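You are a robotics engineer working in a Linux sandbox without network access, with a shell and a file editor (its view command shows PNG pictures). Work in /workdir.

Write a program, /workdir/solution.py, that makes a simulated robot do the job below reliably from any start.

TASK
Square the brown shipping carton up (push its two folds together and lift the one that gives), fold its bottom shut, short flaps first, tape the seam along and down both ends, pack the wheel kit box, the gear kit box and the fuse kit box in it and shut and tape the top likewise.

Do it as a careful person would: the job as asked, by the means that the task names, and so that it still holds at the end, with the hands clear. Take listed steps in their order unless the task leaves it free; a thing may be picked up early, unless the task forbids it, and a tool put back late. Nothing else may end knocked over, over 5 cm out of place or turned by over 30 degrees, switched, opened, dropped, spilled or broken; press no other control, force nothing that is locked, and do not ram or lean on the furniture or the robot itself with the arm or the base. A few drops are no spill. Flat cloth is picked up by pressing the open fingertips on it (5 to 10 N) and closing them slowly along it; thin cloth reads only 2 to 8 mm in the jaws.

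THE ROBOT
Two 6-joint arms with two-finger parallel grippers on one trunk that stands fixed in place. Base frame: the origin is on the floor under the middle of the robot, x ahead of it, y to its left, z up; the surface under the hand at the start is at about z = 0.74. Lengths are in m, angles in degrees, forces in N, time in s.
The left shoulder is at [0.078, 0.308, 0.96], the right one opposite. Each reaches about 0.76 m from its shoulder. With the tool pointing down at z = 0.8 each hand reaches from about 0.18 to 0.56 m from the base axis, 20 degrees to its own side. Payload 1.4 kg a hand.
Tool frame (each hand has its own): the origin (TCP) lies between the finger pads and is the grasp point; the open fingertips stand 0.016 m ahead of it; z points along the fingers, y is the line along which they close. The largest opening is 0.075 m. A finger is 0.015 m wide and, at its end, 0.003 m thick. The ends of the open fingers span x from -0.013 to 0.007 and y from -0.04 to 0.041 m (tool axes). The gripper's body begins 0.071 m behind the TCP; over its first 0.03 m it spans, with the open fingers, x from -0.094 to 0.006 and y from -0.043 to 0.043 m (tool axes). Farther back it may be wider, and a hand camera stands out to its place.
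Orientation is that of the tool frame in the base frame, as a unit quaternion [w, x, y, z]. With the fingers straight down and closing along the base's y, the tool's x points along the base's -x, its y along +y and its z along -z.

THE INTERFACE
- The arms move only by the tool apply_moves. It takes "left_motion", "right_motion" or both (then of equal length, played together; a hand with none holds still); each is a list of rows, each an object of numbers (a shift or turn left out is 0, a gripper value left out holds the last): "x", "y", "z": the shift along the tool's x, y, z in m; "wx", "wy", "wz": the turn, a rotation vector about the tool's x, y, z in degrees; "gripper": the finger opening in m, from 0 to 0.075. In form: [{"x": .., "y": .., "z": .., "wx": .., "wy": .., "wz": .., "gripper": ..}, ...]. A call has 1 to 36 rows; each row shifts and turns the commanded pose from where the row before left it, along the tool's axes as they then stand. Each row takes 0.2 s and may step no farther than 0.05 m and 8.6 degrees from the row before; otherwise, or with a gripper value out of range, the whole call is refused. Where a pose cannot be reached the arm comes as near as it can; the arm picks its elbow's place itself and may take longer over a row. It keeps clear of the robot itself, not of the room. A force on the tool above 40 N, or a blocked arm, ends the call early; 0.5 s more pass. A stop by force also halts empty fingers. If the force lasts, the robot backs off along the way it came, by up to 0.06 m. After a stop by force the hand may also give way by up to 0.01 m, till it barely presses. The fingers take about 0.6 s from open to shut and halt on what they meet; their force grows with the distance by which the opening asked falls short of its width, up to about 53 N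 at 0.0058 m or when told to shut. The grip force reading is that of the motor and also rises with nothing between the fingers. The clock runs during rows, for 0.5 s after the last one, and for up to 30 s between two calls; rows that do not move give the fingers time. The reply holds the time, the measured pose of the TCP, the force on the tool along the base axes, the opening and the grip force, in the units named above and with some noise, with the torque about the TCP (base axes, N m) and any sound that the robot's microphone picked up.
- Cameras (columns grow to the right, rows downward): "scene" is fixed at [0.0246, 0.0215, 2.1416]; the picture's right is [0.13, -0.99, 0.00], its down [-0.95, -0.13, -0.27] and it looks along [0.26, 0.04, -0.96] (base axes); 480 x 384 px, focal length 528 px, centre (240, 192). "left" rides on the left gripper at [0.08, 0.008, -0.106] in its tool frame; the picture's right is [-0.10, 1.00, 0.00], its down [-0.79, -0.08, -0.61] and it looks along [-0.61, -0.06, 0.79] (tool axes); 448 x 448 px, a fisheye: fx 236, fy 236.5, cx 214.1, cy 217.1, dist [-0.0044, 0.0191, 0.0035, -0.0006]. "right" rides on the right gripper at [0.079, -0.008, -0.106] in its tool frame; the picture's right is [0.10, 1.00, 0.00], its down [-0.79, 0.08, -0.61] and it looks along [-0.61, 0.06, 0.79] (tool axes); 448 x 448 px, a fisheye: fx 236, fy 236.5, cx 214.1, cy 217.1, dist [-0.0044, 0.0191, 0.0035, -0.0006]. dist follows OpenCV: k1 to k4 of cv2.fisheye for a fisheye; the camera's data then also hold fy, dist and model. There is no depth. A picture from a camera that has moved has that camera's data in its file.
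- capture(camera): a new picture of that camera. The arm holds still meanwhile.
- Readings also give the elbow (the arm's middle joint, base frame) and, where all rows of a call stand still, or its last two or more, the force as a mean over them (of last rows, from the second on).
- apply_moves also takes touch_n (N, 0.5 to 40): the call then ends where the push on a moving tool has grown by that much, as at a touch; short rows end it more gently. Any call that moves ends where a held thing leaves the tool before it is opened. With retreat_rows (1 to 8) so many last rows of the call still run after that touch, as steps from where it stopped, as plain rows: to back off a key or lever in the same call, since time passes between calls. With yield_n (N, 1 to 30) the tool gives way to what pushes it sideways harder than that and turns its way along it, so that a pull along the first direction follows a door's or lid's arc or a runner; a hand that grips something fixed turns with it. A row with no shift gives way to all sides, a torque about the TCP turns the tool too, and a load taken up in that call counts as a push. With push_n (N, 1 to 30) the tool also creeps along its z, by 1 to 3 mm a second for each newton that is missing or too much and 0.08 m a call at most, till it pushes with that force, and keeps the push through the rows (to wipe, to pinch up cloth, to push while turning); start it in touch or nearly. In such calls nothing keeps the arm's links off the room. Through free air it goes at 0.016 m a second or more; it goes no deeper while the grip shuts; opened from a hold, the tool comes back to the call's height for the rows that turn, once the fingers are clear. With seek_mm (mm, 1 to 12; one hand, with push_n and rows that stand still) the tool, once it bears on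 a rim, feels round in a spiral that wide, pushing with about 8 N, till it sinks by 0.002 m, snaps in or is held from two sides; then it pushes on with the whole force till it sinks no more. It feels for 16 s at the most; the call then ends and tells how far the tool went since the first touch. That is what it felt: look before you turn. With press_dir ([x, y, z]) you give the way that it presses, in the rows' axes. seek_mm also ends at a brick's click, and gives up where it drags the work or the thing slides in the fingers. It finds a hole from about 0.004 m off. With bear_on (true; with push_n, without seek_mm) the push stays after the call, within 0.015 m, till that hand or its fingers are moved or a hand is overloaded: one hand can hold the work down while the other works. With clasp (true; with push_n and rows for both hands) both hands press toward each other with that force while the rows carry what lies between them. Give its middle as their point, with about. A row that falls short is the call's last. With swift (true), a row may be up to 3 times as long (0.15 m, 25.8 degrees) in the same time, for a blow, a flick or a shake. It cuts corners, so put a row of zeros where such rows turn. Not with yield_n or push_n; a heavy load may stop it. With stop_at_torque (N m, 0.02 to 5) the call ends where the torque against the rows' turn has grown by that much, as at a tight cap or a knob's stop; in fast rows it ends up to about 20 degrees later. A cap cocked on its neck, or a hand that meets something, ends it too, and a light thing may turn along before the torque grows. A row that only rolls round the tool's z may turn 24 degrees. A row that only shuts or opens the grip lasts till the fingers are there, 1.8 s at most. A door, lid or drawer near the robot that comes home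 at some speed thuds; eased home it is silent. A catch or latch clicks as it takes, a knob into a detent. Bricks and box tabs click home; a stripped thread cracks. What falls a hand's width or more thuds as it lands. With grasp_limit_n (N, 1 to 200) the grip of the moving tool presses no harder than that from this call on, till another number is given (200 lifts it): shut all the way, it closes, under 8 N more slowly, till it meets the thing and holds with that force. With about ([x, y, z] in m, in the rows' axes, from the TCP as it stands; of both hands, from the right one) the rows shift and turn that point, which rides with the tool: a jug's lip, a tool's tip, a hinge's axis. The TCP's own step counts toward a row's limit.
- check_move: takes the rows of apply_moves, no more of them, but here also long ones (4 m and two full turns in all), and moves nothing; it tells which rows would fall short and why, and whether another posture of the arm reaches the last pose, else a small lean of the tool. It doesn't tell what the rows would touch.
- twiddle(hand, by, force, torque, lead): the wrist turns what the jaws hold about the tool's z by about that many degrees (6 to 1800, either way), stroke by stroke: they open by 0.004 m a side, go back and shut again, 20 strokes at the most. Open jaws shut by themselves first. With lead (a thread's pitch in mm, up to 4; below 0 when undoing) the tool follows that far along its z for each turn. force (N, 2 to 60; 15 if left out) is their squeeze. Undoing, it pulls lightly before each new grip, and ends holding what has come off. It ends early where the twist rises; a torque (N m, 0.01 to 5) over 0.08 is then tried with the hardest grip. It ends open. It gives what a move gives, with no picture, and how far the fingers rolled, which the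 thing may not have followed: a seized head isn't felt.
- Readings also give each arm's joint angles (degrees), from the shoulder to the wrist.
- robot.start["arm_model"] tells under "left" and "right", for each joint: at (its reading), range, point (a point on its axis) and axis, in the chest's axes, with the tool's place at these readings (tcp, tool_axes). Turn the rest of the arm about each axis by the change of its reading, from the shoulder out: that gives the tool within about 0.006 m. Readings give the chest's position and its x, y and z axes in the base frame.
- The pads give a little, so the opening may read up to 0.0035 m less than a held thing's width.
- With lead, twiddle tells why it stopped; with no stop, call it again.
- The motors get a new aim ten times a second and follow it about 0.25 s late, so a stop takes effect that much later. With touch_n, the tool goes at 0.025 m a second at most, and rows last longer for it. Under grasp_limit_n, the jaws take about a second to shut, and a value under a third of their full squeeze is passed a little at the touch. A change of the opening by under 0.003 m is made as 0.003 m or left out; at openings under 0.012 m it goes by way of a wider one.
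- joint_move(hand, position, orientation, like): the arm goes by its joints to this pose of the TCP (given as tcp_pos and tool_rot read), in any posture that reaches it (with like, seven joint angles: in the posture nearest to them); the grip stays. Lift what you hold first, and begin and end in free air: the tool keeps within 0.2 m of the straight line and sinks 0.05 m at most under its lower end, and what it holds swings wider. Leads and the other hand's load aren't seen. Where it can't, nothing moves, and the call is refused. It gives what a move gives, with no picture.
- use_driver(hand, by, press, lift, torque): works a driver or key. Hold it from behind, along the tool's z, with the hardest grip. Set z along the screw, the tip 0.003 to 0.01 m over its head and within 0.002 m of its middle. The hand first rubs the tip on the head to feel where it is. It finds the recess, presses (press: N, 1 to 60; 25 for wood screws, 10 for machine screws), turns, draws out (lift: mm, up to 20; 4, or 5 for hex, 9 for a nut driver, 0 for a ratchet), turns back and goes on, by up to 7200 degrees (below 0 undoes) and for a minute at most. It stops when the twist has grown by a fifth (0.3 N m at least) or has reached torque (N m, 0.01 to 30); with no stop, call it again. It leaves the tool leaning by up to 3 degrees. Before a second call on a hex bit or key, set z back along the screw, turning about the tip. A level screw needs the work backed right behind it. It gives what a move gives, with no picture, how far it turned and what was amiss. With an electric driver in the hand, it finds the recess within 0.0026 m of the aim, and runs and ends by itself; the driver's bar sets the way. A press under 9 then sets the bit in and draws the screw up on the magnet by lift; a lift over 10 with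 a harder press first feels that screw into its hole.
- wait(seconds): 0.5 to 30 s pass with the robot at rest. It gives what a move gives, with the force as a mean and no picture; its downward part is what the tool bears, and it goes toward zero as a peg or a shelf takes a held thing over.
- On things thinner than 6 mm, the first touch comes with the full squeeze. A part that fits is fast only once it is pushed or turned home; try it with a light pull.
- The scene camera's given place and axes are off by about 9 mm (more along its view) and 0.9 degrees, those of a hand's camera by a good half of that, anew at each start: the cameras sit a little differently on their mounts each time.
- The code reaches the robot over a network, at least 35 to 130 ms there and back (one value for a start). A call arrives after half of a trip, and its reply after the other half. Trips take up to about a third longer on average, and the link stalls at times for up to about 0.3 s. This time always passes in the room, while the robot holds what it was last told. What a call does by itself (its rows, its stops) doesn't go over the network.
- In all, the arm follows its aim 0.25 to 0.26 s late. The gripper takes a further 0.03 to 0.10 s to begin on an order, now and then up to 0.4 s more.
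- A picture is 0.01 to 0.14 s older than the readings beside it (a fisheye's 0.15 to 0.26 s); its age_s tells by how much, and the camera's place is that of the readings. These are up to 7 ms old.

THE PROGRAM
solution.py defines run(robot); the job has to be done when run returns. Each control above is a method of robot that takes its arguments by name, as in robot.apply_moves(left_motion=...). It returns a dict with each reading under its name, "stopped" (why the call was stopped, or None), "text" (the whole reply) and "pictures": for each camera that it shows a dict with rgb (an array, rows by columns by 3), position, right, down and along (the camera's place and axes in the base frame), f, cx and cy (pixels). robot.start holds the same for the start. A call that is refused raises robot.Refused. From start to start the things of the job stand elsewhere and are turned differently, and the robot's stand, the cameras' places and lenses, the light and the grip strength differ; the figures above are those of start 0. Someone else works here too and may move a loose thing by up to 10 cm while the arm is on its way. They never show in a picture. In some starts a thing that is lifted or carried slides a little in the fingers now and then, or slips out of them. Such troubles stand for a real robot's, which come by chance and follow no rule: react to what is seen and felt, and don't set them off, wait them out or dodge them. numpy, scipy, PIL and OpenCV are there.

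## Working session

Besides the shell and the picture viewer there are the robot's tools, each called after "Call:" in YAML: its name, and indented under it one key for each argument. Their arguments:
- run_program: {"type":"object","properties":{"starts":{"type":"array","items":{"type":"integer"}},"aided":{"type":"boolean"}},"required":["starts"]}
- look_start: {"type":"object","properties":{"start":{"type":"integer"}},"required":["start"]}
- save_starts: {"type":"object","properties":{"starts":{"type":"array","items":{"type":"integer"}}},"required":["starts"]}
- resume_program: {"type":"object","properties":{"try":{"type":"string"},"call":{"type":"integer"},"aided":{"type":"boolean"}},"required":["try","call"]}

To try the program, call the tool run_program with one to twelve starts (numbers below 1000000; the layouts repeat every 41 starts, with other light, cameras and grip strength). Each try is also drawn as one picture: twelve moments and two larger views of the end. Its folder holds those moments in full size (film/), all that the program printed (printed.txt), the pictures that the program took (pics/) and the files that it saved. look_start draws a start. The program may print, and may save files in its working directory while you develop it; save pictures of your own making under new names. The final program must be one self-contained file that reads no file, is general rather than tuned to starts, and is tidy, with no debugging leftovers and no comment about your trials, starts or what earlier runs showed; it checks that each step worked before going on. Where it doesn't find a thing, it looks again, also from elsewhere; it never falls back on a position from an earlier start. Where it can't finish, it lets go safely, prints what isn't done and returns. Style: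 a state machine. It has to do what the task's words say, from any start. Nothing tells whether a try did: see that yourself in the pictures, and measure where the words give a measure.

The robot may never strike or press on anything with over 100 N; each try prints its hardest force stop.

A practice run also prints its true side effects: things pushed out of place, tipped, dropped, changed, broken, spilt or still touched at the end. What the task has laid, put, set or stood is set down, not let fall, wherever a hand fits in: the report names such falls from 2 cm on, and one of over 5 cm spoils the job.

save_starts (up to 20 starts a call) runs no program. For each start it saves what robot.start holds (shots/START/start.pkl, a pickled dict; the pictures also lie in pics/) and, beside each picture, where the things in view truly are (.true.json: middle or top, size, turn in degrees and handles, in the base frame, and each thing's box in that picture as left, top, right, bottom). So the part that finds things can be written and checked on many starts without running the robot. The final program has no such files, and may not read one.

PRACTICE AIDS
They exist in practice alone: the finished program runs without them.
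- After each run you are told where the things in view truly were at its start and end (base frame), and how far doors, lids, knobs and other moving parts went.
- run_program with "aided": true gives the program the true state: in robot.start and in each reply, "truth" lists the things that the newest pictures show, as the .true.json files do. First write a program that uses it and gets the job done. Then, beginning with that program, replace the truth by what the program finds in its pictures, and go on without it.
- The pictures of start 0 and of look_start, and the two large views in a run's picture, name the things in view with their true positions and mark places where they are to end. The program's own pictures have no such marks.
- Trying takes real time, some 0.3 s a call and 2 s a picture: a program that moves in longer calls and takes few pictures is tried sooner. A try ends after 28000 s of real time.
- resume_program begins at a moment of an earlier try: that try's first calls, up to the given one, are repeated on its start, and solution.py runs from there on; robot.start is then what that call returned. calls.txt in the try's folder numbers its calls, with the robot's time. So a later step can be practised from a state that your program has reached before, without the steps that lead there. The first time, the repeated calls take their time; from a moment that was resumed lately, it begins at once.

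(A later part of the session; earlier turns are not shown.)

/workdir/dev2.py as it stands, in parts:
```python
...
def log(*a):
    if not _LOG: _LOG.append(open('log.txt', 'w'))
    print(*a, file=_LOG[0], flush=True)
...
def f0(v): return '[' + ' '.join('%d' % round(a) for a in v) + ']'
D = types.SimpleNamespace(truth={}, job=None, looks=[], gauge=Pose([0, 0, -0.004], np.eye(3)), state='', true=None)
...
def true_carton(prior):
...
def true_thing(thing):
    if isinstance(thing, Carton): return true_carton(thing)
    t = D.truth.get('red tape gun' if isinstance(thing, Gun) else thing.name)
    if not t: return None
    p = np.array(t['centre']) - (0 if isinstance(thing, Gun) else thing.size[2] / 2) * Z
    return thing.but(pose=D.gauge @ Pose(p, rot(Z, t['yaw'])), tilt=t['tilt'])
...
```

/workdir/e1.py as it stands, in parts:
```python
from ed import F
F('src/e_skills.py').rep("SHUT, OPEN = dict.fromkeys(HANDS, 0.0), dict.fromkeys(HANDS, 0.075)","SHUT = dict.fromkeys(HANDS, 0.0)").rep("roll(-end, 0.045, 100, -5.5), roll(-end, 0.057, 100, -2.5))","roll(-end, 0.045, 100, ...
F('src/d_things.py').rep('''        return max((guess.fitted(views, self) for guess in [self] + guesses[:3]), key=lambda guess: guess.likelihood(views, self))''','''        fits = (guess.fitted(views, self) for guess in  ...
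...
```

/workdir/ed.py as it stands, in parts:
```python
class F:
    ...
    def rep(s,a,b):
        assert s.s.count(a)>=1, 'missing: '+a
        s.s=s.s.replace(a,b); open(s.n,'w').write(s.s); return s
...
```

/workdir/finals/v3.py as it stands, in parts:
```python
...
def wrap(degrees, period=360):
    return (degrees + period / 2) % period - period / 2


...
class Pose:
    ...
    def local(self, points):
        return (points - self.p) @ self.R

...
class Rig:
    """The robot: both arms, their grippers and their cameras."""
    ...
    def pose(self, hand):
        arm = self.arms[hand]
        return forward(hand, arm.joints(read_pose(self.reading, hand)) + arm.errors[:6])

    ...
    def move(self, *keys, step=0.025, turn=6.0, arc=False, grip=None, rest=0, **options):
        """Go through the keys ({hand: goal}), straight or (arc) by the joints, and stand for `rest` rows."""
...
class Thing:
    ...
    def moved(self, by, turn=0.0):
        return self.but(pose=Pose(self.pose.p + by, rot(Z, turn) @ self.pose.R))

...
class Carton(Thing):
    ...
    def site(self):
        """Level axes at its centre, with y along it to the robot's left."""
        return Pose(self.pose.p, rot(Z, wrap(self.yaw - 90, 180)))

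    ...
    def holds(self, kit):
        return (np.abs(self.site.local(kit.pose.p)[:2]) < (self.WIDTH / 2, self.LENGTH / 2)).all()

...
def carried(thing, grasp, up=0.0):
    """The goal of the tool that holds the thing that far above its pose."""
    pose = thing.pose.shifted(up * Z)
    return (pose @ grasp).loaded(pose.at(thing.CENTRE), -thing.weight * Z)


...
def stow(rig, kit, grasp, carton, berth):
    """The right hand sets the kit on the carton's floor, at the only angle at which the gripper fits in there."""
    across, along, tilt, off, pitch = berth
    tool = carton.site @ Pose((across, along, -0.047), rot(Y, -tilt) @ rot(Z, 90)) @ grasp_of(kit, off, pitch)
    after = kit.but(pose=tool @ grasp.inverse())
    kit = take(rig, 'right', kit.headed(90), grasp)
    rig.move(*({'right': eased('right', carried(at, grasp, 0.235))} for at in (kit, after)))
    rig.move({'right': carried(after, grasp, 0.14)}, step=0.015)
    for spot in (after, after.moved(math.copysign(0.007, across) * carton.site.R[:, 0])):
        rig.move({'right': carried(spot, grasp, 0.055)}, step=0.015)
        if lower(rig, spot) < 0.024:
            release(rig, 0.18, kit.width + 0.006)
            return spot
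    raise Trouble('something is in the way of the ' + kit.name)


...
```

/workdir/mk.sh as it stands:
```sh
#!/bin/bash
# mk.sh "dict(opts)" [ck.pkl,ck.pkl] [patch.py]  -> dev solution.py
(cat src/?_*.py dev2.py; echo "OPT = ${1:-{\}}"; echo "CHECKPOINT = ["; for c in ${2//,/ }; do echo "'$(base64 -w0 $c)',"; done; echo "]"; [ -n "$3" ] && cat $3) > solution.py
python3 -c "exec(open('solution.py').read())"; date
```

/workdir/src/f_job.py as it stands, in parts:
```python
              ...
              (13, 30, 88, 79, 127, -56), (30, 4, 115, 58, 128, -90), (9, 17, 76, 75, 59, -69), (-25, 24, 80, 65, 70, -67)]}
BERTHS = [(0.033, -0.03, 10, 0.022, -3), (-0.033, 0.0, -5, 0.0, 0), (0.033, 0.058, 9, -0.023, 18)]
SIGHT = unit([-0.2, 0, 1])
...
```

```bash
cd /workdir && grep -l "inside" runs/*/log.txt | wc -l; for f in $(grep -l "inside" runs/*/log.txt); do echo -n "$(echo $f | sed 's/runs.//;s/.log.txt//;s/_start/:/') "; grep -h "inside" $f | sed "s/  inside //;s/[{}']//g;s/: //g" | uniq | tr '\n' '|' ; echo; done | cut -c1-230; ls runs/071_start99; grep -c . runs/07[0-5]*/log.txt | head -30
```

```text
1
013:32       C [0.425, -0.16, 0.742] y-90.0 t0; C back bottom=0; C back top=0; C back wall=178; C front bottom=0; C front top=0; C inside [0.38, -0.16, 0.818] y-90.0 tNone; C left bottom=0; C left top=0; C left wall=2; carton leaf
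calls.txt
ck_102.pkl
ck_105.pkl
ck_109.pkl
ck_112.pkl
ck_124.pkl
ck_127.pkl
ck_139.pkl
ck_142.pkl
ck_192.pkl
ck_203.pkl
ck_207.pkl
ck_210.pkl
ck_24.pkl
ck_251.pkl
ck_259.pkl
ck_27.pkl
ck_272.pkl
ck_274.pkl
ck_277.pkl
ck_281.pkl
ck_284.pkl
ck_290.pkl
ck_293.pkl
ck_299.pkl
ck_30.pkl
ck_302.pkl
ck_307.pkl
ck_310.pkl
ck_324.pkl
ck_33.pkl
ck_339.pkl
ck_342.pkl
ck_348.pkl
ck_349.pkl
ck_352.pkl
ck_36.pkl
ck_366.pkl
ck_381.pkl
ck_384.pkl
ck_39.pkl
ck_398.pkl
ck_413.pkl
ck_416.pkl
ck_421.pkl
ck_424.pkl
ck_436.pkl
ck_439.pkl
ck_451.pkl
ck_454.pkl
ck_458.pkl
ck_46.pkl
ck_461.pkl
ck_465.pkl
ck_468.pkl
ck_480.pkl
ck_483.pkl
ck_49.pkl
ck_495.pkl
ck_498.pkl
ck_555.pkl
ck_56.pkl
ck_566.pkl
ck_570.pkl
ck_573.pkl
ck_59.pkl
ck_617.pkl
ck_628.pkl
ck_632.pkl
ck_635.pkl
ck_65.pkl
ck_673.pkl
ck_68.pkl
ck_684.pkl
ck_697.pkl
ck_699.pkl
ck_702.pkl
ck_80.pkl
ck_83.pkl
ck_95.pkl
ck_98.pkl
film
film.png
log.txt
looks.pkl
pics
printed.txt
solution.py
runs/070_start64/log.txt:68
runs/071_start102/log.txt:751
runs/071_start121/log.txt:708
runs/071_start142/log.txt:724
runs/071_start64/log.txt:648
runs/071_start80/log.txt:666
runs/071_start83/log.txt:434
runs/071_start86/log.txt:662
runs/071_start87/log.txt:664
runs/071_start91/log.txt:321
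runs/071_start93/log.txt:690
runs/071_start95/log.txt:719
runs/071_start99/log.txt:910
runs/072_start99/log.txt:72
runs/073_start83/log.txt:151
runs/074_start91/log.txt:87
runs/075_start83/log.txt:46
```

```bash
cd /workdir && cat ed.py && python3 - <<'EOF'
from ed import F
f=F('src/e_skills.py')
f.rep("""    for spot in (after, after.moved(math.copysign(0.007, across) * carton.site.R[:, 0])):
        rig.move({'right': carried(spot, grasp, 0.055)}, step=0.015)
""","""    rig.move({'right': carried(after, grasp, 0.075)}, step=0.015)
    for spot in (after.moved(math.copysign(way, across) * carton.site.R[:, 0]) for way in (0.006, 0.012)):
        rig.move({'right': carried(spot, grasp, 0.055)}, step=0.015)
""")
EOF
cat > pt/stow.py <<'EOF'
_send1 = Rig.send
def _send2(g, orders, options):
    _send1(g, orders, options)
    f = sys._getframe(1); names = []
    while f: names.append((f.f_code.co_name, f.f_lineno - f.f_code.co_firstlineno)); f = f.f_back
    N = dict(names)
    if 'stow' in N and 'take' not in N and N['stow'] > 6:
        for cam in ('scene', 'right'): g.robot.capture(camera=cam)
        c = true_carton(D.true or D.job.carton); D.true = c or D.true; c = D.true
        s = ''
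        for k in D.job.kits:
            t = true_thing(k)
            if t and c.holds(t): s += ' %s%s y%.0f t%.0f' % (k.name[0], f0(1000 * (c.site.local(t.pose.p) + 0.047 * Z)), wrap(t.yaw - c.yaw, 180), t.tilt)
        log('STOW', D.job.packed, 'lower' if 'lower' in N else 'release' if 'release' in N else N['stow'], 'car', f0(1000 * D.job.carton.site.local(c.site.p)[:2]), 'F', f0(g.reading['right_force']), s)
Rig.send = _send2
EOF
git diff 2>/dev/null | head -1; diff <(cat src/?_*.py) finals/v3.py; ./mk.sh "dict(stop='job.packed==3')" "" pt/stow.py
```

```text
class F:
    def __init__(s,name): s.n='/workdir/'+name; s.s=open(s.n).read()
    def rep(s,a,b):
        assert s.s.count(a)>=1, 'missing: '+a
        s.s=s.s.replace(a,b); open(s.n,'w').write(s.s); return s
    def cut(s,a,b,new):
        i=s.s.index(a); j=s.s.index(b,i+1) if b else len(s.s); s.s=s.s[:i]+new+s.s[j:]; open(s.n,'w').write(s.s); return s
1325,1326c1325
<     rig.move({'right': carried(after, grasp, 0.075)}, step=0.015)
<     for spot in (after.moved(math.copysign(way, across) * carton.site.R[:, 0]) for way in (0.006, 0.012)):
---
>     for spot in (after, after.moved(math.copysign(0.007, across) * carton.site.R[:, 0])):
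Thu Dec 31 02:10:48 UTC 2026
```

Call:
run_program:
  starts: [177,184,164,165,167,173,181,192]
  aided: true

```text
start 177: the program ran to its end; ended at 870 s after 416 calls; force stops 0; side effects: none; picture: runs/084_start177/film.png
truly, at the start (base frame, m): brown shipping carton middle [0.521, -0.167, 0.742], turned -91.0 degrees; wheel kit box middle [0.525, 0.185, 0.765], turned -90.0 degrees; brown shipping carton inside top [0.476, -0.166, 0.818], turned -91.0 degrees; gear kit box middle [0.617, 0.185, 0.768], turned -90.0 degrees; fuse kit box middle [0.437, 0.185, 0.762], turned -90.0 degrees; brown shipping carton left bottom flap middle [0.437, -0.13, 0.748], turned to 0.0 degrees (shut 90.0, open 0.0); brown shipping carton front bottom flap middle [0.432, -0.165, 0.742], turned to 0.0 degrees (shut 90.0, open 0.0); order board middle [0.525, 0.185, 0.744], turned -90.0 degrees; oak board middle [0.45, 0.44, 0.865], turned -90.0 degrees; brown shipping carton back bottom flap middle [0.43, -0.315, 0.751], turned to 0.0 degrees (shut 90.0, open 0.0); brown shipping carton left wall middle [0.521, -0.132, 0.748], turned to 2.0 degrees (shut 90.0, open 0.0); sanding block middle [0.61, 0.4, 0.865], turned -90.0 degrees; brown shipping carton back wall middle [0.519, -0.317, 0.751], turned to 178.0 degrees (shut 90.0, open 0.0); brown shipping carton left top flap middle [0.606, -0.133, 0.748], turned to 0.0 degrees (shut 90.0, open 0.0); brown shipping carton front top flap middle [0.61, -0.168, 0.742], turned to 0.0 degrees (shut 90.0, open 0.0); brown shipping carton back top flap middle [0.608, -0.318, 0.751], turned to 0.0 degrees (shut 90.0, open 0.0)
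truly, at the end (base frame, m): brown shipping carton middle [0.48, -0.238, 0.792], turned -86.0 degrees; wheel kit box middle [0.44, -0.272, 0.764], turned -86.0 degrees; brown shipping carton inside top [0.403, -0.243, 0.748], turned -86.0 degrees; gear kit box middle [0.366, -0.255, 0.767], turned -83.0 degrees; fuse kit box middle [0.431, -0.184, 0.761], turned -93.0 degrees; brown shipping carton left top flap middle [0.396, -0.135, 0.877], turned to -0.0 degrees (shut 90.0, open 0.0); brown shipping carton back top flap middle [0.326, -0.255, 0.881], turned to -1.2 degrees (shut 90.0, open 0.0); brown shipping carton right top flap middle [0.411, -0.358, 0.877], turned to 0.0 degrees (shut 90.0, open 0.0); brown shipping carton front top flap middle [0.48, -0.238, 0.881], turned to 0.3 degrees (shut 90.0, open 0.0); brown shipping carton left wall middle [0.396, -0.135, 0.792], turned to 87.4 degrees (shut 90.0, open 0.0); brown shipping carton back wall middle [0.327, -0.255, 0.792], turned to 92.6 degrees (shut 90.0, open 0.0); brown shipping carton right wall middle [0.411, -0.358, 0.792], turned to 87.4 degrees (shut 90.0, open 0.0); brown shipping carton left bottom flap middle [0.4, -0.173, 0.746], turned to 90.0 degrees (shut 90.0, open 0.0); brown shipping carton back bottom flap middle [0.365, -0.252, 0.742], turned to 90.3 degrees (shut 90.0, open 0.0); brown shipping carton right bottom flap middle [0.407, -0.32, 0.746], turned to 90.0 degrees (shut 90.0, open 0.0); brown shipping carton front bottom flap middle [0.442, -0.241, 0.742], turned to 90.3 degrees (shut 90.0, open 0.0)
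truly, parts that move: brown shipping carton left bottom flap turns from 90 (shut) to 0 (open) degrees: 0 at the start, 0 to 162.5 on the way, 90 at the end; brown shipping carton front bottom flap turns from 90 (shut) to 0 (open) degrees: 0 at the start, 0 to 90.5 on the way, 90.3 at the end; brown shipping carton back bottom flap turns from 90 (shut) to 0 (open) degrees: 0 at the start, -3.8 to 90.5 on the way, 90.3 at the end; brown shipping carton left wall turns from 90 (shut) to 0 (open) degrees: 2 at the start, 2 to 135 on the way, 87.4 at the end; brown shipping carton back wall turns from 90 (shut) to 0 (open) degrees: 178 at the start, 45 to 178 on the way, 92.6 at the end; brown shipping carton left top flap turns from 90 (shut) to 0 (open) degrees: 0 at the start, 0 to 0 on the way, -0 at the end; brown shipping carton front top flap turns from 90 (shut) to 0 (open) degrees: 0 at the start, -1 to 4.5 on the way, 0.3 at the end; brown shipping carton back top flap turns from 90 (shut) to 0 (open) degrees: 0 at the start, -3.4 to 2.2 on the way, -1.2 at the end
pack: stopped in row 6 (right hand): the held thing left the tool; the commanded pose is now the measured one

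start 184: the program ran to its end; ended at 840 s after 399 calls; force stops 0; side effects: none; picture: runs/084_start184/film.png
truly, at the start (base frame, m): brown shipping carton middle [0.486, -0.192, 0.742], turned -89.0 degrees; wheel kit box middle [0.475, 0.185, 0.765], turned -90.0 degrees; brown shipping carton inside top [0.441, -0.193, 0.818], turned -89.0 degrees; gear kit box middle [0.567, 0.185, 0.768], turned -90.0 degrees; fuse kit box middle [0.387, 0.185, 0.762], turned -90.0 degrees; oak board middle [0.4, 0.44, 0.865], turned -90.0 degrees; battery lead middle [0.494, 0.623, 0.854], turned -90.0 degrees; brown shipping carton front bottom flap middle [0.397, -0.194, 0.742], turned to 0.0 degrees (shut 90.0, open 0.0); brown shipping carton left bottom flap middle [0.4, -0.159, 0.748], turned to 0.0 degrees (shut 90.0, open 0.0); brown shipping carton back bottom flap middle [0.401, -0.344, 0.751], turned to 0.0 degrees (shut 90.0, open 0.0); battery lead middle [0.53, 0.623, 0.854], turned -90.0 degrees; sanding block middle [0.56, 0.4, 0.865], turned -90.0 degrees; brown shipping carton left wall middle [0.485, -0.157, 0.748], turned to 2.0 degrees (shut 90.0, open 0.0); brown shipping carton back wall middle [0.49, -0.342, 0.751], turned to 178.0 degrees (shut 90.0, open 0.0); brown shipping carton front top flap middle [0.575, -0.19, 0.742], turned to 0.0 degrees (shut 90.0, open 0.0); brown shipping carton left top flap middle [0.57, -0.155, 0.748], turned to 0.0 degrees (shut 90.0, open 0.0)
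truly, at the end (base frame, m): brown shipping carton middle [0.47, -0.245, 0.792], turned -89.0 degrees; wheel kit box middle [0.43, -0.276, 0.764], turned -93.0 degrees; gear kit box middle [0.359, -0.253, 0.767], turned -85.0 degrees; fuse kit box middle [0.43, -0.187, 0.761], turned -87.0 degrees; brown shipping carton left top flap middle [0.391, -0.138, 0.877], turned to 0.0 degrees (shut 90.0, open 0.0); brown shipping carton back top flap middle [0.315, -0.254, 0.881], turned to -1.4 degrees (shut 90.0, open 0.0); brown shipping carton right top flap middle [0.395, -0.361, 0.877], turned to 0.0 degrees (shut 90.0, open 0.0); brown shipping carton front top flap middle [0.47, -0.245, 0.881], turned to 0.1 degrees (shut 90.0, open 0.0); brown shipping carton left wall middle [0.391, -0.138, 0.792], turned to 87.4 degrees (shut 90.0, open 0.0); brown shipping carton back wall middle [0.316, -0.254, 0.792], turned to 92.6 degrees (shut 90.0, open 0.0); brown shipping carton right wall middle [0.395, -0.361, 0.792], turned to 87.4 degrees (shut 90.0, open 0.0); brown shipping carton right bottom flap middle [0.393, -0.323, 0.746], turned to 90.0 degrees (shut 90.0, open 0.0); order board middle [0.475, 0.185, 0.744], turned -90.0 degrees; red tape gun middle [0.502, -0.519, 0.769], turned 4.0 degrees
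truly, parts that move: brown shipping carton front bottom flap turns from 90 (shut) to 0 (open) degrees: 0 at the start, -1.6 to 90.5 on the way, 90.3 at the end; brown shipping carton left bottom flap turns from 90 (shut) to 0 (open) degrees: 0 at the start, 0 to 162.5 on the way, 90 at the end; brown shipping carton back bottom flap turns from 90 (shut) to 0 (open) degrees: 0 at the start, -3.1 to 90.6 on the way, 90.3 at the end; brown shipping carton left wall turns from 90 (shut) to 0 (open) degrees: 2 at the start, 2 to 135 on the way, 87.4 at the end; brown shipping carton back wall turns from 90 (shut) to 0 (open) degrees: 178 at the start, 45 to 178 on the way, 92.6 at the end; brown shipping carton front top flap turns from 90 (shut) to 0 (open) degrees: 0 at the start, -1.2 to 5.5 on the way, 0.1 at the end; brown shipping carton left top flap turns from 90 (shut) to 0 (open) degrees: 0 at the start, 0 to 0.1 on the way, 0 at the end; brown shipping carton back top flap turns from 90 (shut) to 0 (open) degrees: 0 at the start, -2.3 to 1.7 on the way, -1.4 at the end

start 164: the program ran to its end; ended at 763 s after 373 calls; force stops 0; side effects: none; picture: runs/084_start164/film.png
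truly, at the start (base frame, m): brown shipping carton middle [0.444, -0.206, 0.742], turned -105.0 degrees; wheel kit box middle [0.425, 0.135, 0.765], turned -90.0 degrees; brown shipping carton inside top [0.401, -0.195, 0.818], turned -105.0 degrees; gear kit box middle [0.517, 0.135, 0.768], turned -90.0 degrees; fuse kit box middle [0.337, 0.135, 0.762], turned -90.0 degrees; oak board middle [0.35, 0.39, 0.865], turned -90.0 degrees; battery lead middle [0.444, 0.573, 0.854], turned -90.0 degrees; battery lead middle [0.48, 0.573, 0.854], turned -90.0 degrees; brown shipping carton back wall middle [0.406, -0.351, 0.751], turned to 178.0 degrees (shut 90.0, open 0.0); sanding block middle [0.51, 0.35, 0.865], turned -90.0 degrees; brown shipping carton back bottom flap middle [0.32, -0.328, 0.751], turned to 0.0 degrees (shut 90.0, open 0.0); brown shipping carton back top flap middle [0.492, -0.374, 0.751], turned to 0.0 degrees (shut 90.0, open 0.0); brown shipping carton front bottom flap middle [0.359, -0.183, 0.742], turned to 0.0 degrees (shut 90.0, open 0.0); brown shipping carton left wall middle [0.453, -0.172, 0.748], turned to 2.0 degrees (shut 90.0, open 0.0); brown shipping carton left bottom flap middle [0.371, -0.15, 0.748], turned to 0.0 degrees (shut 90.0, open 0.0); brown shipping carton front top flap middle [0.53, -0.229, 0.742], turned to 0.0 degrees (shut 90.0, open 0.0)
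truly, at the end (base frame, m): brown shipping carton middle [0.463, -0.273, 0.792], turned -88.0 degrees; wheel kit box middle [0.426, -0.307, 0.764], turned -92.0 degrees; gear kit box middle [0.353, -0.279, 0.767], turned -86.0 degrees; fuse kit box middle [0.419, -0.221, 0.761], turned -88.0 degrees; brown shipping carton left top flap middle [0.383, -0.167, 0.877], turned to -0.0 degrees (shut 90.0, open 0.0); brown shipping carton back top flap middle [0.309, -0.284, 0.881], turned to -1.1 degrees (shut 90.0, open 0.0); brown shipping carton right top flap middle [0.389, -0.39, 0.877], turned to 0.0 degrees (shut 90.0, open 0.0); brown shipping carton front top flap middle [0.463, -0.273, 0.881], turned to -0.2 degrees (shut 90.0, open 0.0); brown shipping carton left wall middle [0.383, -0.167, 0.792], turned to 87.4 degrees (shut 90.0, open 0.0); brown shipping carton back wall middle [0.31, -0.284, 0.792], turned to 92.6 degrees (shut 90.0, open 0.0); brown shipping carton right wall middle [0.389, -0.39, 0.792], turned to 87.4 degrees (shut 90.0, open 0.0); brown shipping carton right bottom flap middle [0.387, -0.352, 0.746], turned to 90.0 degrees (shut 90.0, open 0.0); brown shipping carton front bottom flap middle [0.425, -0.274, 0.742], turned to 90.3 degrees (shut 90.0, open 0.0); order board middle [0.425, 0.135, 0.744], turned -90.0 degrees; carton leaflet middle [0.698, -0.027, 0.873], turned -87.0 degrees; red tape gun middle [0.442, -0.573, 0.769], turned 31.0 degrees
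truly, parts that move: brown shipping carton back wall turns from 90 (shut) to 0 (open) degrees: 178 at the start, 45 to 178 on the way, 92.6 at the end; brown shipping carton back bottom flap turns from 90 (shut) to 0 (open) degrees: 0 at the start, -1.5 to 90.5 on the way, 90.3 at the end; brown shipping carton back top flap turns from 90 (shut) to 0 (open) degrees: 0 at the start, -2 to 1.4 on the way, -1.1 at the end; brown shipping carton front bottom flap turns from 90 (shut) to 0 (open) degrees: 0 at the start, -0.5 to 90.5 on the way, 90.3 at the end; brown shipping carton left wall turns from 90 (shut) to 0 (open) degrees: 2 at the start, 2 to 135 on the way, 87.4 at the end; brown shipping carton left bottom flap turns from 90 (shut) to 0 (open) degrees: 0 at the start, 0 to 163 on the way, 90 at the end; brown shipping carton front top flap turns from 90 (shut) to 0 (open) degrees: 0 at the start, -0.6 to 3.9 on the way, -0.2 at the end; brown shipping carton left top flap turns from 90 (shut) to 0 (open) degrees: 0 at the start, 0 to 0 on the way, -0 at the end

start 165: the program ran to its end; ended at 789 s after 378 calls; force stops 0; side effects: none; picture: runs/084_start165/film.png
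truly, at the start (base frame, m): brown shipping carton middle [0.371, -0.18, 0.742], turned -62.0 degrees; wheel kit box middle [0.425, 0.185, 0.765], turned -90.0 degrees; brown shipping carton inside top [0.332, -0.201, 0.818], turned -62.0 degrees; gear kit box middle [0.517, 0.185, 0.768], turned -90.0 degrees; fuse kit box middle [0.337, 0.185, 0.762], turned -90.0 degrees; brown shipping carton back bottom flap middle [0.363, -0.354, 0.751], turned to 0.0 degrees (shut 90.0, open 0.0); brown shipping carton front bottom flap middle [0.293, -0.222, 0.742], turned to 0.0 degrees (shut 90.0, open 0.0); brown shipping carton left bottom flap middle [0.28, -0.189, 0.748], turned to 0.0 degrees (shut 90.0, open 0.0); brown shipping carton back wall middle [0.442, -0.312, 0.751], turned to 178.0 degrees (shut 90.0, open 0.0); brown shipping carton left wall middle [0.355, -0.149, 0.748], turned to 2.0 degrees (shut 90.0, open 0.0); order board middle [0.425, 0.185, 0.744], turned -90.0 degrees; brown shipping carton back top flap middle [0.52, -0.271, 0.751], turned to 0.0 degrees (shut 90.0, open 0.0); brown shipping carton front top flap middle [0.449, -0.138, 0.742], turned to 0.0 degrees (shut 90.0, open 0.0); brown shipping carton left top flap middle [0.429, -0.109, 0.748], turned to 0.0 degrees (shut 90.0, open 0.0); red tape gun middle [0.501, -0.535, 0.769], turned 10.0 degrees; oak board middle [0.35, 0.44, 0.865], turned -90.0 degrees
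truly, at the end (base frame, m): brown shipping carton middle [0.45, -0.249, 0.792], turned -90.0 degrees; wheel kit box middle [0.41, -0.281, 0.764], turned -96.0 degrees; gear kit box middle [0.339, -0.248, 0.767], turned -91.0 degrees; fuse kit box middle [0.409, -0.19, 0.761], turned -92.0 degrees; brown shipping carton left top flap middle [0.373, -0.138, 0.877], turned to 0.1 degrees (shut 90.0, open 0.0); brown shipping carton back top flap middle [0.295, -0.25, 0.881], turned to -1.4 degrees (shut 90.0, open 0.0); brown shipping carton right top flap middle [0.373, -0.361, 0.877], turned to 0.0 degrees (shut 90.0, open 0.0); brown shipping carton front top flap middle [0.45, -0.249, 0.881], turned to -0.4 degrees (shut 90.0, open 0.0); brown shipping carton left wall middle [0.373, -0.138, 0.792], turned to 89.6 degrees (shut 90.0, open 0.0); brown shipping carton back wall middle [0.296, -0.25, 0.792], turned to 90.4 degrees (shut 90.0, open 0.0); brown shipping carton right wall middle [0.373, -0.361, 0.792], turned to 89.6 degrees (shut 90.0, open 0.0); brown shipping carton right bottom flap middle [0.373, -0.323, 0.746], turned to 90.0 degrees (shut 90.0, open 0.0); order board middle [0.425, 0.185, 0.744], turned -90.0 degrees; carton leaflet middle [0.686, 0.043, 0.873], turned -88.0 degrees
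truly, parts that move: brown shipping carton back bottom flap turns from 90 (shut) to 0 (open) degrees: 0 at the start, 0 to 90.9 on the way, 90.3 at the end; brown shipping carton front bottom flap turns from 90 (shut) to 0 (open) degrees: 0 at the start, 0 to 90.9 on the way, 90.3 at the end; brown shipping carton left bottom flap turns from 90 (shut) to 0 (open) degrees: 0 at the start, 0 to 163.7 on the way, 90 at the end; brown shipping carton back wall turns from 90 (shut) to 0 (open) degrees: 178 at the start, 45 to 178 on the way, 90.4 at the end; brown shipping carton left wall turns from 90 (shut) to 0 (open) degrees: 2 at the start, 2 to 135 on the way, 89.6 at the end; brown shipping carton back top flap turns from 90 (shut) to 0 (open) degrees: 0 at the start, -1.7 to 1.5 on the way, -1.4 at the end; brown shipping carton front top flap turns from 90 (shut) to 0 (open) degrees: 0 at the start, -0.7 to 5.2 on the way, -0.4 at the end; brown shipping carton left top flap turns from 90 (shut) to 0 (open) degrees: 0 at the start, 0 to 0.1 on the way, 0.1 at the end

start 167: the program ran to its end; ended at 823 s after 400 calls; force stops 0; side effects: none; picture: runs/084_start167/film.png
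truly, at the start (base frame, m): brown shipping carton middle [0.446, -0.193, 0.742], turned -76.0 degrees; wheel kit box middle [0.475, 0.185, 0.765], turned -90.0 degrees; brown shipping carton inside top [0.402, -0.204, 0.818], turned -76.0 degrees; gear kit box middle [0.567, 0.185, 0.768], turned -90.0 degrees; fuse kit box middle [0.387, 0.185, 0.762], turned -90.0 degrees; oak board middle [0.4, 0.44, 0.865], turned -90.0 degrees; brown shipping carton left bottom flap middle [0.355, -0.179, 0.748], turned to 0.0 degrees (shut 90.0, open 0.0); brown shipping carton front bottom flap middle [0.359, -0.214, 0.742], turned to 0.0 degrees (shut 90.0, open 0.0); brown shipping carton left wall middle [0.438, -0.159, 0.748], turned to 2.0 degrees (shut 90.0, open 0.0); brown shipping carton back bottom flap middle [0.395, -0.36, 0.751], turned to 0.0 degrees (shut 90.0, open 0.0); brown shipping carton left top flap middle [0.52, -0.139, 0.748], turned to 0.0 degrees (shut 90.0, open 0.0); sanding block middle [0.56, 0.4, 0.865], turned -90.0 degrees; battery lead middle [0.494, 0.623, 0.854], turned -90.0 degrees; brown shipping carton back wall middle [0.481, -0.339, 0.751], turned to 178.0 degrees (shut 90.0, open 0.0); brown shipping carton front top flap middle [0.532, -0.172, 0.742], turned to 0.0 degrees (shut 90.0, open 0.0); battery lead middle [0.53, 0.623, 0.854], turned -90.0 degrees
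truly, at the end (base frame, m): brown shipping carton middle [0.456, -0.243, 0.792], turned -91.0 degrees; wheel kit box middle [0.413, -0.273, 0.764], turned -94.0 degrees; gear kit box middle [0.346, -0.241, 0.767], turned -93.0 degrees; fuse kit box middle [0.415, -0.187, 0.761], turned -90.0 degrees; brown shipping carton left top flap middle [0.381, -0.133, 0.877], turned to -0.0 degrees (shut 90.0, open 0.0); brown shipping carton back top flap middle [0.301, -0.246, 0.881], turned to -1.4 degrees (shut 90.0, open 0.0); brown shipping carton right top flap middle [0.378, -0.356, 0.877], turned to 0.0 degrees (shut 90.0, open 0.0); brown shipping carton front top flap middle [0.456, -0.243, 0.881], turned to -0.3 degrees (shut 90.0, open 0.0); brown shipping carton left wall middle [0.381, -0.133, 0.792], turned to 88.3 degrees (shut 90.0, open 0.0); brown shipping carton back wall middle [0.302, -0.246, 0.792], turned to 91.7 degrees (shut 90.0, open 0.0); brown shipping carton right wall middle [0.378, -0.356, 0.792], turned to 88.3 degrees (shut 90.0, open 0.0); brown shipping carton right bottom flap middle [0.377, -0.318, 0.746], turned to 90.0 degrees (shut 90.0, open 0.0); order board middle [0.475, 0.185, 0.744], turned -90.0 degrees
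truly, parts that move: brown shipping carton left bottom flap turns from 90 (shut) to 0 (open) degrees: 0 at the start, 0 to 163.8 on the way, 90 at the end; brown shipping carton front bottom flap turns from 90 (shut) to 0 (open) degrees: 0 at the start, -0.3 to 90.7 on the way, 90.3 at the end; brown shipping carton left wall turns from 90 (shut) to 0 (open) degrees: 2 at the start, 2 to 135 on the way, 88.3 at the end; brown shipping carton back bottom flap turns from 90 (shut) to 0 (open) degrees: 0 at the start, -2.9 to 90.6 on the way, 90.3 at the end; brown shipping carton left top flap turns from 90 (shut) to 0 (open) degrees: 0 at the start, 0 to 0 on the way, -0 at the end; brown shipping carton back wall turns from 90 (shut) to 0 (open) degrees: 178 at the start, 45 to 178 on the way, 91.7 at the end; brown shipping carton front top flap turns from 90 (shut) to 0 (open) degrees: 0 at the start, -0.8 to 5 on the way, -0.3 at the end; brown shipping carton back top flap turns from 90 (shut) to 0 (open) degrees: 0 at the start, -1.8 to 1.5 on the way, -1.4 at the end

start 173: the program ran to its end; ended at 757 s after 373 calls; force stops 0; side effects: none; picture: runs/084_start173/film.png
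truly, at the start (base frame, m): brown shipping carton middle [0.402, -0.155, 0.742], turned -96.0 degrees; wheel kit box middle [0.425, 0.185, 0.765], turned -90.0 degrees; brown shipping carton inside top [0.358, -0.15, 0.818], turned -96.0 degrees; gear kit box middle [0.517, 0.185, 0.768], turned -90.0 degrees; fuse kit box middle [0.337, 0.185, 0.762], turned -90.0 degrees; oak board middle [0.35, 0.44, 0.865], turned -90.0 degrees; battery lead middle [0.444, 0.623, 0.854], turned -90.0 degrees; brown shipping carton back wall middle [0.388, -0.304, 0.751], turned to 178.0 degrees (shut 90.0, open 0.0); battery lead middle [0.48, 0.623, 0.854], turned -90.0 degrees; brown shipping carton back top flap middle [0.476, -0.313, 0.751], turned to 0.0 degrees (shut 90.0, open 0.0); sanding block middle [0.51, 0.4, 0.865], turned -90.0 degrees; brown shipping carton back bottom flap middle [0.299, -0.295, 0.751], turned to 0.0 degrees (shut 90.0, open 0.0); brown shipping carton front top flap middle [0.491, -0.163, 0.742], turned to 0.0 degrees (shut 90.0, open 0.0); brown shipping carton left wall middle [0.406, -0.12, 0.748], turned to 2.0 degrees (shut 90.0, open 0.0); brown shipping carton front bottom flap middle [0.314, -0.146, 0.742], turned to 0.0 degrees (shut 90.0, open 0.0); brown shipping carton left top flap middle [0.49, -0.128, 0.748], turned to 0.0 degrees (shut 90.0, open 0.0)
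truly, at the end (base frame, m): brown shipping carton middle [0.447, -0.25, 0.792], turned -91.0 degrees; wheel kit box middle [0.404, -0.285, 0.764], turned -95.0 degrees; brown shipping carton inside top [0.37, -0.248, 0.748], turned -91.0 degrees; gear kit box middle [0.333, -0.248, 0.767], turned -89.0 degrees; fuse kit box middle [0.406, -0.193, 0.761], turned -92.0 degrees; brown shipping carton left top flap middle [0.372, -0.139, 0.877], turned to 0.2 degrees (shut 90.0, open 0.0); brown shipping carton back top flap middle [0.292, -0.252, 0.881], turned to -1.4 degrees (shut 90.0, open 0.0); brown shipping carton right top flap middle [0.368, -0.363, 0.877], turned to -0.0 degrees (shut 90.0, open 0.0); brown shipping carton front top flap middle [0.447, -0.25, 0.881], turned to -0.6 degrees (shut 90.0, open 0.0); brown shipping carton left wall middle [0.372, -0.139, 0.792], turned to 87.4 degrees (shut 90.0, open 0.0); brown shipping carton back wall middle [0.293, -0.253, 0.792], turned to 92.6 degrees (shut 90.0, open 0.0); brown shipping carton right wall middle [0.367, -0.363, 0.792], turned to 87.4 degrees (shut 90.0, open 0.0); brown shipping carton left bottom flap middle [0.373, -0.177, 0.746], turned to 90.0 degrees (shut 90.0, open 0.0); brown shipping carton right bottom flap middle [0.367, -0.325, 0.746], turned to 90.0 degrees (shut 90.0, open 0.0); brown shipping carton front bottom flap middle [0.409, -0.249, 0.742], turned to 90.3 degrees (shut 90.0, open 0.0); order board middle [0.425, 0.185, 0.744], turned -90.0 degrees
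truly, parts that move: brown shipping carton back wall turns from 90 (shut) to 0 (open) degrees: 178 at the start, 45 to 178 on the way, 92.6 at the end; brown shipping carton back top flap turns from 90 (shut) to 0 (open) degrees: 0 at the start, -2 to 1.6 on the way, -1.4 at the end; brown shipping carton back bottom flap turns from 90 (shut) to 0 (open) degrees: 0 at the start, 0 to 90.5 on the way, 90.3 at the end; brown shipping carton front top flap turns from 90 (shut) to 0 (open) degrees: 0 at the start, -0.7 to 4.4 on the way, -0.6 at the end; brown shipping carton left wall turns from 90 (shut) to 0 (open) degrees: 2 at the start, 2 to 135 on the way, 87.4 at the end; brown shipping carton front bottom flap turns from 90 (shut) to 0 (open) degrees: 0 at the start, 0 to 90.5 on the way, 90.3 at the end; brown shipping carton left top flap turns from 90 (shut) to 0 (open) degrees: 0 at the start, 0 to 0.3 on the way, 0.2 at the end; brown shipping carton left bottom flap turns from 90 (shut) to 0 (open) degrees: 0 at the start, 0 to 163.8 on the way, 90 at the end

start 181: the program ran to its end; ended at 814 s after 402 calls; force stops 0; side effects: none; picture: runs/084_start181/film.png
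truly, at the start (base frame, m): brown shipping carton middle [0.485, -0.179, 0.742], turned -81.0 degrees; wheel kit box middle [0.475, 0.185, 0.765], turned -90.0 degrees; brown shipping carton inside top [0.441, -0.186, 0.818], turned -81.0 degrees; gear kit box middle [0.567, 0.185, 0.768], turned -90.0 degrees; fuse kit box middle [0.387, 0.185, 0.762], turned -90.0 degrees; oak board middle [0.4, 0.44, 0.865], turned -90.0 degrees; brown shipping carton left bottom flap middle [0.395, -0.157, 0.748], turned to 0.0 degrees (shut 90.0, open 0.0); brown shipping carton front bottom flap middle [0.397, -0.193, 0.742], turned to 0.0 degrees (shut 90.0, open 0.0); battery lead middle [0.494, 0.623, 0.854], turned -90.0 degrees; brown shipping carton left wall middle [0.479, -0.144, 0.748], turned to 2.0 degrees (shut 90.0, open 0.0); battery lead middle [0.53, 0.623, 0.854], turned -90.0 degrees; sanding block middle [0.56, 0.4, 0.865], turned -90.0 degrees; brown shipping carton back bottom flap middle [0.421, -0.341, 0.751], turned to 0.0 degrees (shut 90.0, open 0.0); brown shipping carton left top flap middle [0.563, -0.131, 0.748], turned to 0.0 degrees (shut 90.0, open 0.0); brown shipping carton back wall middle [0.508, -0.327, 0.751], turned to 178.0 degrees (shut 90.0, open 0.0); brown shipping carton front top flap middle [0.573, -0.165, 0.742], turned to 0.0 degrees (shut 90.0, open 0.0)
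truly, at the end (base frame, m): brown shipping carton middle [0.476, -0.248, 0.792], turned -89.0 degrees; wheel kit box middle [0.438, -0.281, 0.764], turned -94.0 degrees; gear kit box middle [0.362, -0.251, 0.767], turned -84.0 degrees; fuse kit box middle [0.433, -0.193, 0.761], turned -92.0 degrees; brown shipping carton left top flap middle [0.398, -0.14, 0.877], turned to 0.1 degrees (shut 90.0, open 0.0); brown shipping carton back top flap middle [0.322, -0.255, 0.881], turned to -1.4 degrees (shut 90.0, open 0.0); brown shipping carton right top flap middle [0.401, -0.363, 0.877], turned to 0.0 degrees (shut 90.0, open 0.0); brown shipping carton front top flap middle [0.477, -0.248, 0.881], turned to -1.5 degrees (shut 90.0, open 0.0); brown shipping carton left wall middle [0.398, -0.14, 0.792], turned to 87.8 degrees (shut 90.0, open 0.0); brown shipping carton back wall middle [0.323, -0.255, 0.792], turned to 92.2 degrees (shut 90.0, open 0.0); brown shipping carton right wall middle [0.4, -0.363, 0.792], turned to 87.8 degrees (shut 90.0, open 0.0); brown shipping carton right bottom flap middle [0.399, -0.325, 0.746], turned to 90.0 degrees (shut 90.0, open 0.0); order board middle [0.475, 0.185, 0.744], turned -90.0 degrees
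truly, parts that move: brown shipping carton left bottom flap turns from 90 (shut) to 0 (open) degrees: 0 at the start, 0 to 162.6 on the way, 90 at the end; brown shipping carton front bottom flap turns from 90 (shut) to 0 (open) degrees: 0 at the start, 0 to 90.6 on the way, 90.3 at the end; brown shipping carton left wall turns from 90 (shut) to 0 (open) degrees: 2 at the start, 2 to 135 on the way, 87.8 at the end; brown shipping carton back bottom flap turns from 90 (shut) to 0 (open) degrees: 0 at the start, -1.5 to 90.6 on the way, 90.3 at the end; brown shipping carton left top flap turns from 90 (shut) to 0 (open) degrees: 0 at the start, 0 to 0.1 on the way, 0.1 at the end; brown shipping carton back wall turns from 90 (shut) to 0 (open) degrees: 178 at the start, 45 to 178 on the way, 92.2 at the end; brown shipping carton front top flap turns from 90 (shut) to 0 (open) degrees: 0 at the start, -3.1 to 6.4 on the way, -1.5 at the end; brown shipping carton back top flap turns from 90 (shut) to 0 (open) degrees: 0 at the start, -2.4 to 1.4 on the way, -1.4 at the end

start 192: the program ran to its end; ended at 770 s after 371 calls; force stops 0; side effects: none; picture: runs/084_start192/film.png
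truly, at the start (base frame, m): wheel kit box middle [0.475, 0.085, 0.765], turned -90.0 degrees; brown shipping carton inside top [0.487, -0.28, 0.818], turned 85.0 degrees; gear kit box middle [0.567, 0.085, 0.768], turned -90.0 degrees; fuse kit box middle [0.387, 0.085, 0.762], turned -90.0 degrees; oak board middle [0.4, 0.34, 0.865], turned -90.0 degrees; battery lead middle [0.494, 0.523, 0.854], turned -90.0 degrees; brown shipping carton left top flap middle [0.355, -0.304, 0.748], turned to 0.0 degrees (shut 90.0, open 0.0); brown shipping carton front top flap middle [0.354, -0.269, 0.742], turned to 0.0 degrees (shut 90.0, open 0.0); battery lead middle [0.53, 0.523, 0.854], turned -90.0 degrees; sanding block middle [0.56, 0.3, 0.865], turned -90.0 degrees; brown shipping carton back top flap middle [0.366, -0.12, 0.751], turned to 0.0 degrees (shut 90.0, open 0.0); brown shipping carton left wall middle [0.439, -0.311, 0.748], turned to 2.0 degrees (shut 90.0, open 0.0); brown shipping carton right top flap middle [0.373, -0.085, 0.744], turned to -0.0 degrees (shut 90.0, open 0.0); brown shipping carton back wall middle [0.454, -0.127, 0.751], turned to 178.0 degrees (shut 90.0, open 0.0); brown shipping carton right wall middle [0.457, -0.092, 0.744], turned to 2.0 degrees (shut 90.0, open 0.0); brown shipping carton left bottom flap middle [0.524, -0.318, 0.748], turned to 0.0 degrees (shut 90.0, open 0.0)
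truly, at the end (base frame, m): brown shipping carton middle [0.46, -0.275, 0.792], turned -88.0 degrees; wheel kit box middle [0.421, -0.308, 0.764], turned -93.0 degrees; gear kit box middle [0.35, -0.279, 0.767], turned -89.0 degrees; fuse kit box middle [0.417, -0.222, 0.761], turned -91.0 degrees; brown shipping carton left top flap middle [0.379, -0.169, 0.877], turned to 0.3 degrees (shut 90.0, open 0.0); brown shipping carton back top flap middle [0.306, -0.287, 0.881], turned to -1.4 degrees (shut 90.0, open 0.0); brown shipping carton right top flap middle [0.387, -0.392, 0.877], turned to 0.0 degrees (shut 90.0, open 0.0); brown shipping carton front top flap middle [0.46, -0.275, 0.881], turned to -0.5 degrees (shut 90.0, open 0.0); brown shipping carton left wall middle [0.379, -0.169, 0.792], turned to 87.4 degrees (shut 90.0, open 0.0); brown shipping carton back wall middle [0.307, -0.287, 0.792], turned to 92.6 degrees (shut 90.0, open 0.0); brown shipping carton right wall middle [0.387, -0.393, 0.792], turned to 87.4 degrees (shut 90.0, open 0.0); brown shipping carton right bottom flap middle [0.384, -0.354, 0.746], turned to 90.0 degrees (shut 90.0, open 0.0); order board middle [0.475, 0.085, 0.744], turned -90.0 degrees
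truly, parts that move: brown shipping carton left top flap turns from 90 (shut) to 0 (open) degrees: 0 at the start, 0 to 0.4 on the way, 0.3 at the end; brown shipping carton front top flap turns from 90 (shut) to 0 (open) degrees: 0 at the start, -0.5 to 4.5 on the way, -0.5 at the end; brown shipping carton back top flap turns from 90 (shut) to 0 (open) degrees: 0 at the start, -1.8 to 1.9 on the way, -1.4 at the end; brown shipping carton left wall turns from 90 (shut) to 0 (open) degrees: 2 at the start, 2 to 135 on the way, 87.4 at the end; brown shipping carton right top flap turns from 90 (shut) to 0 (open) degrees: -0 at the start, -0.1 to -0 on the way, 0 at the end; brown shipping carton back wall turns from 90 (shut) to 0 (open) degrees: 178 at the start, 45 to 178 on the way, 92.6 at the end; brown shipping carton right wall turns from 90 (shut) to 0 (open) degrees: 2 at the start, 2 to 90.9 on the way, 87.4 at the end; brown shipping carton left bottom flap turns from 90 (shut) to 0 (open) degrees: 0 at the start, 0 to 162.8 on the way, 90 at the end
```

```bash
cd /workdir; for d in runs/084_*; do echo "== ${d#runs/084_}"; grep STOW $d/log.txt | awk '{k=$2; n[k]++; if(n[k]==3||n[k]==6||n[k]==9||$3=="release"&&n[k]>9) print}' | sed 's/STOW //' | grep -E "^2|release" ; done
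```

```text
== start164
0 release car [4 -3] F [-1 1 -2]  w[30 -29 2] y3 t4
1 release car [-15 -2] F [0 -1 -2]  w[41 -29 2] y-4 t4 g[-25 2 2] y-2 t0
2 10 car [-2 0] F [0 0 2]  w[41 -29 2] y-4 t4 g[-25 2 2] y-2 t0 f[39 57 59] y2 t10
2 release car [3 0] F [-1 0 -3]  w[39 -30 2] y-4 t4 g[-33 0 2] y2 t0 f[34 57 2] y0 t0
== start165
0 release car [2 -1] F [0 1 -4]  w[29 -30 3] y0 t5
1 release car [-17 1] F [0 1 -3]  w[38 -32 2] y-6 t4 g[-26 2 2] y-4 t0
2 10 car [-2 0] F [1 0 2]  w[38 -32 2] y-6 t4 g[-26 2 2] y-4 t0 f[39 59 53] y2 t11
2 release car [1 0] F [0 1 -3]  w[37 -32 2] y-6 t4 g[-34 1 2] y-1 t0 f[36 59 2] y-2 t0
== start167
0 release car [2 0] F [-1 0 -2]  w[30 -27 3] y0 t5
1 release car [-16 1] F [0 0 -3]  w[36 -28 2] y-3 t4 g[-27 4 2] y-4 t0
2 10 car [-3 1] F [1 1 2]  w[35 -28 2] y-3 t4 g[-27 4 2] y-4 t0 f[37 59 59] y3 t10
2 release car [0 2] F [-1 1 -3]  w[34 -28 2] y-3 t4 g[-33 3 2] y-2 t0 f[35 58 2] y1 t0
== start173
0 release car [3 0] F [-1 1 -3]  w[30 -31 2] y3 t4
1 release car [-14 0] F [0 -1 -2]  w[36 -33 2] y-4 t4 g[-26 4 2] y-3 t0
2 10 car [-1 2] F [0 1 2]  w[36 -33 2] y-4 t4 g[-26 4 2] y-3 t0 f[36 59 53] y2 t10
2 release car [2 2] F [0 0 -3]  w[35 -33 2] y-4 t4 g[-37 2 2] y2 t0 f[35 59 2] y-1 t0
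== start177
0 release car [4 -4] F [-1 0 -3]  w[25 -28 2] y2 t4
1 release car [-15 4] F [-1 0 -3]  w[36 -29 2] y-0 t4 g[-24 -3 2] y-5 t0
2 10 car [6 -2] F [1 1 3]  w[36 -29 2] y-0 t4 g[-24 -3 2] y-5 t0 f[30 60 57] y2 t10
2 release car [9 -1] F [-1 1 -3]  w[35 -28 2] y0 t4 g[-38 -6 2] y3 t0 f[32 61 2] y-7 t0
== start181
0 release car [4 -2] F [0 1 -3]  w[31 -27 2] y3 t4
1 release car [-11 -1] F [0 0 -3]  w[40 -30 2] y-4 t4 g[-26 4 2] y-2 t0
2 10 car [-1 -1] F [0 0 2]  w[40 -30 2] y-4 t4 g[-26 4 2] y-2 t0 f[38 60 59] y0 t10
2 release car [4 -1] F [0 1 -3]  w[38 -30 2] y-5 t4 g[-37 1 2] y5 t0 f[34 58 2] y-3 t0
== start184
0 release car [2 -4] F [2 -2 -2]  w[35 -27 2] y-1 t4
1 release car [-15 0] F [0 -2 -3]  w[39 -27 2] y-3 t4 g[-25 1 2] y-3 t0
2 10 car [-2 -3] F [0 1 3]  w[39 -27 2] y-3 t4 g[-25 1 2] y-3 t0 f[38 63 58] y4 t10
2 release car [3 -2] F [1 2 -3]  w[37 -27 2] y-4 t4 g[-34 -3 2] y4 t0 f[38 62 2] y2 t0
== start192
0 release car [2 -3] F [-1 -1 -3]  w[30 -28 2] y1 t4
1 release car [-17 -1] F [0 0 -2]  w[38 -29 2] y-5 t4 g[-24 4 2] y-5 t0
2 10 car [-3 -3] F [0 0 1]  w[38 -29 2] y-5 t4 g[-24 4 2] y-5 t0 f[38 59 53] y-1 t11
2 release car [0 -4] F [1 1 -3]  w[36 -28 2] y-5 t4 g[-34 3 2] y-1 t0 f[36 58 2] y-3 t0
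```

```bash
cd /workdir && export OMP_NUM_THREADS=1 && sed -n 90,120p dry2.py; time python3 dry2.py all stow | tail -20; sed -i 's/(-0.033, 0.0, -5, 0.0, 0)/(-0.033, 0.0, -11, 0.0, 0)/' src/f_job.py; python3 dry2.py all stow | tail -20
```

```text
        if k==300: OUT[('loop','reach')]=(-99,'')
    except (Trouble,StopIteration) as e: OUT[(repr(e),'reach')]=(-99,'')
    return n,W,JOB.rig.secs,{k:v for k,v in OUT.items() if v[0]<LIM[k[1].split()[0]]}
if __name__=='__main__':
    N=list(range(40)) if sys.argv[1]=='all' else [int(a) for a in sys.argv[1].split(',')]
    ALL=collections.defaultdict(list); secs=[]
    for n,W,t,bad in multiprocessing.Pool(2).imap(one,N):
        secs.append(t)
        for k,v in bad.items(): ALL[k].append((v[0],n,v[1]))
    print('secs',min(secs),max(secs))
    for k,L in ALL.items():
        if len(sys.argv)>2 and not re.match(sys.argv[2],k[0]): continue
        L.sort(); print('%-24s %-9s n=%d '%(*k,len(L)),' '.join('s%d:%.0f%s'%(n,v,e) for v,n,e in L[:4]))
secs 838.6000000000053 943.0000000000069
stow:460                 room r    n=14  s14:7kits/t3 s23:7kits/t3 s28:7kits/t3 s4:7kits/t3
stow:462                 free r    n=40  s17:14/t3 s6:14/t3 s7:14/t3 s10:14/t3
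stow:463                 free r    n=40  s25:4/t3 s2:4/t3 s24:4/t3 s34:4/t3
stow:465                 free r    n=40  s1:-3/t3 s9:-3/t3 s32:-3/t3 s0:-3/t3
stow:466                 free r    n=40  s10:-6/t3 s12:-6/t3 s21:-6/t3 s27:-6/t3
stow:467                 free r    n=40  s5:-5/t3 s6:-5/t3 s7:-5/t3 s16:-5/t3
stow:461                 free r    n=39  s10:7/t3 s21:7/t3 s33:7/t3 s8:7/t3
stow:460                 free r    n=35  s5:8/t3 s13:8/t3 s18:8/t3 s38:8/t3
secs 838.6000000000053 943.0000000000069
stow:460                 room r    n=14  s14:7kits/t3 s23:7kits/t3 s28:7kits/t3 s4:7kits/t3
stow:462                 free r    n=40  s22:14/t3 s0:14/t3 s1:14/t3 s3:14/t3
stow:463                 free r    n=40  s25:4/t3 s2:4/t3 s24:4/t3 s34:4/t3
stow:465                 free r    n=40  s1:-3/t3 s9:-3/t3 s32:-3/t3 s0:-3/t3
stow:466                 free r    n=40  s19:-22/t3 s2:-22/t3 s24:-22/t3 s34:-22/t3
stow:467                 free r    n=40  s19:-10/t3 s2:-10/t3 s24:-10/t3 s34:-10/t3
stow:461                 free r    n=39  s10:7/t3 s21:7/t3 s33:7/t3 s8:7/t3
stow:460                 free r    n=35  s5:8/t3 s38:8/t3 s13:8/t3 s18:8/t3
real	3m39.327s
user	7m12.718s
sys	0m0.237s
```

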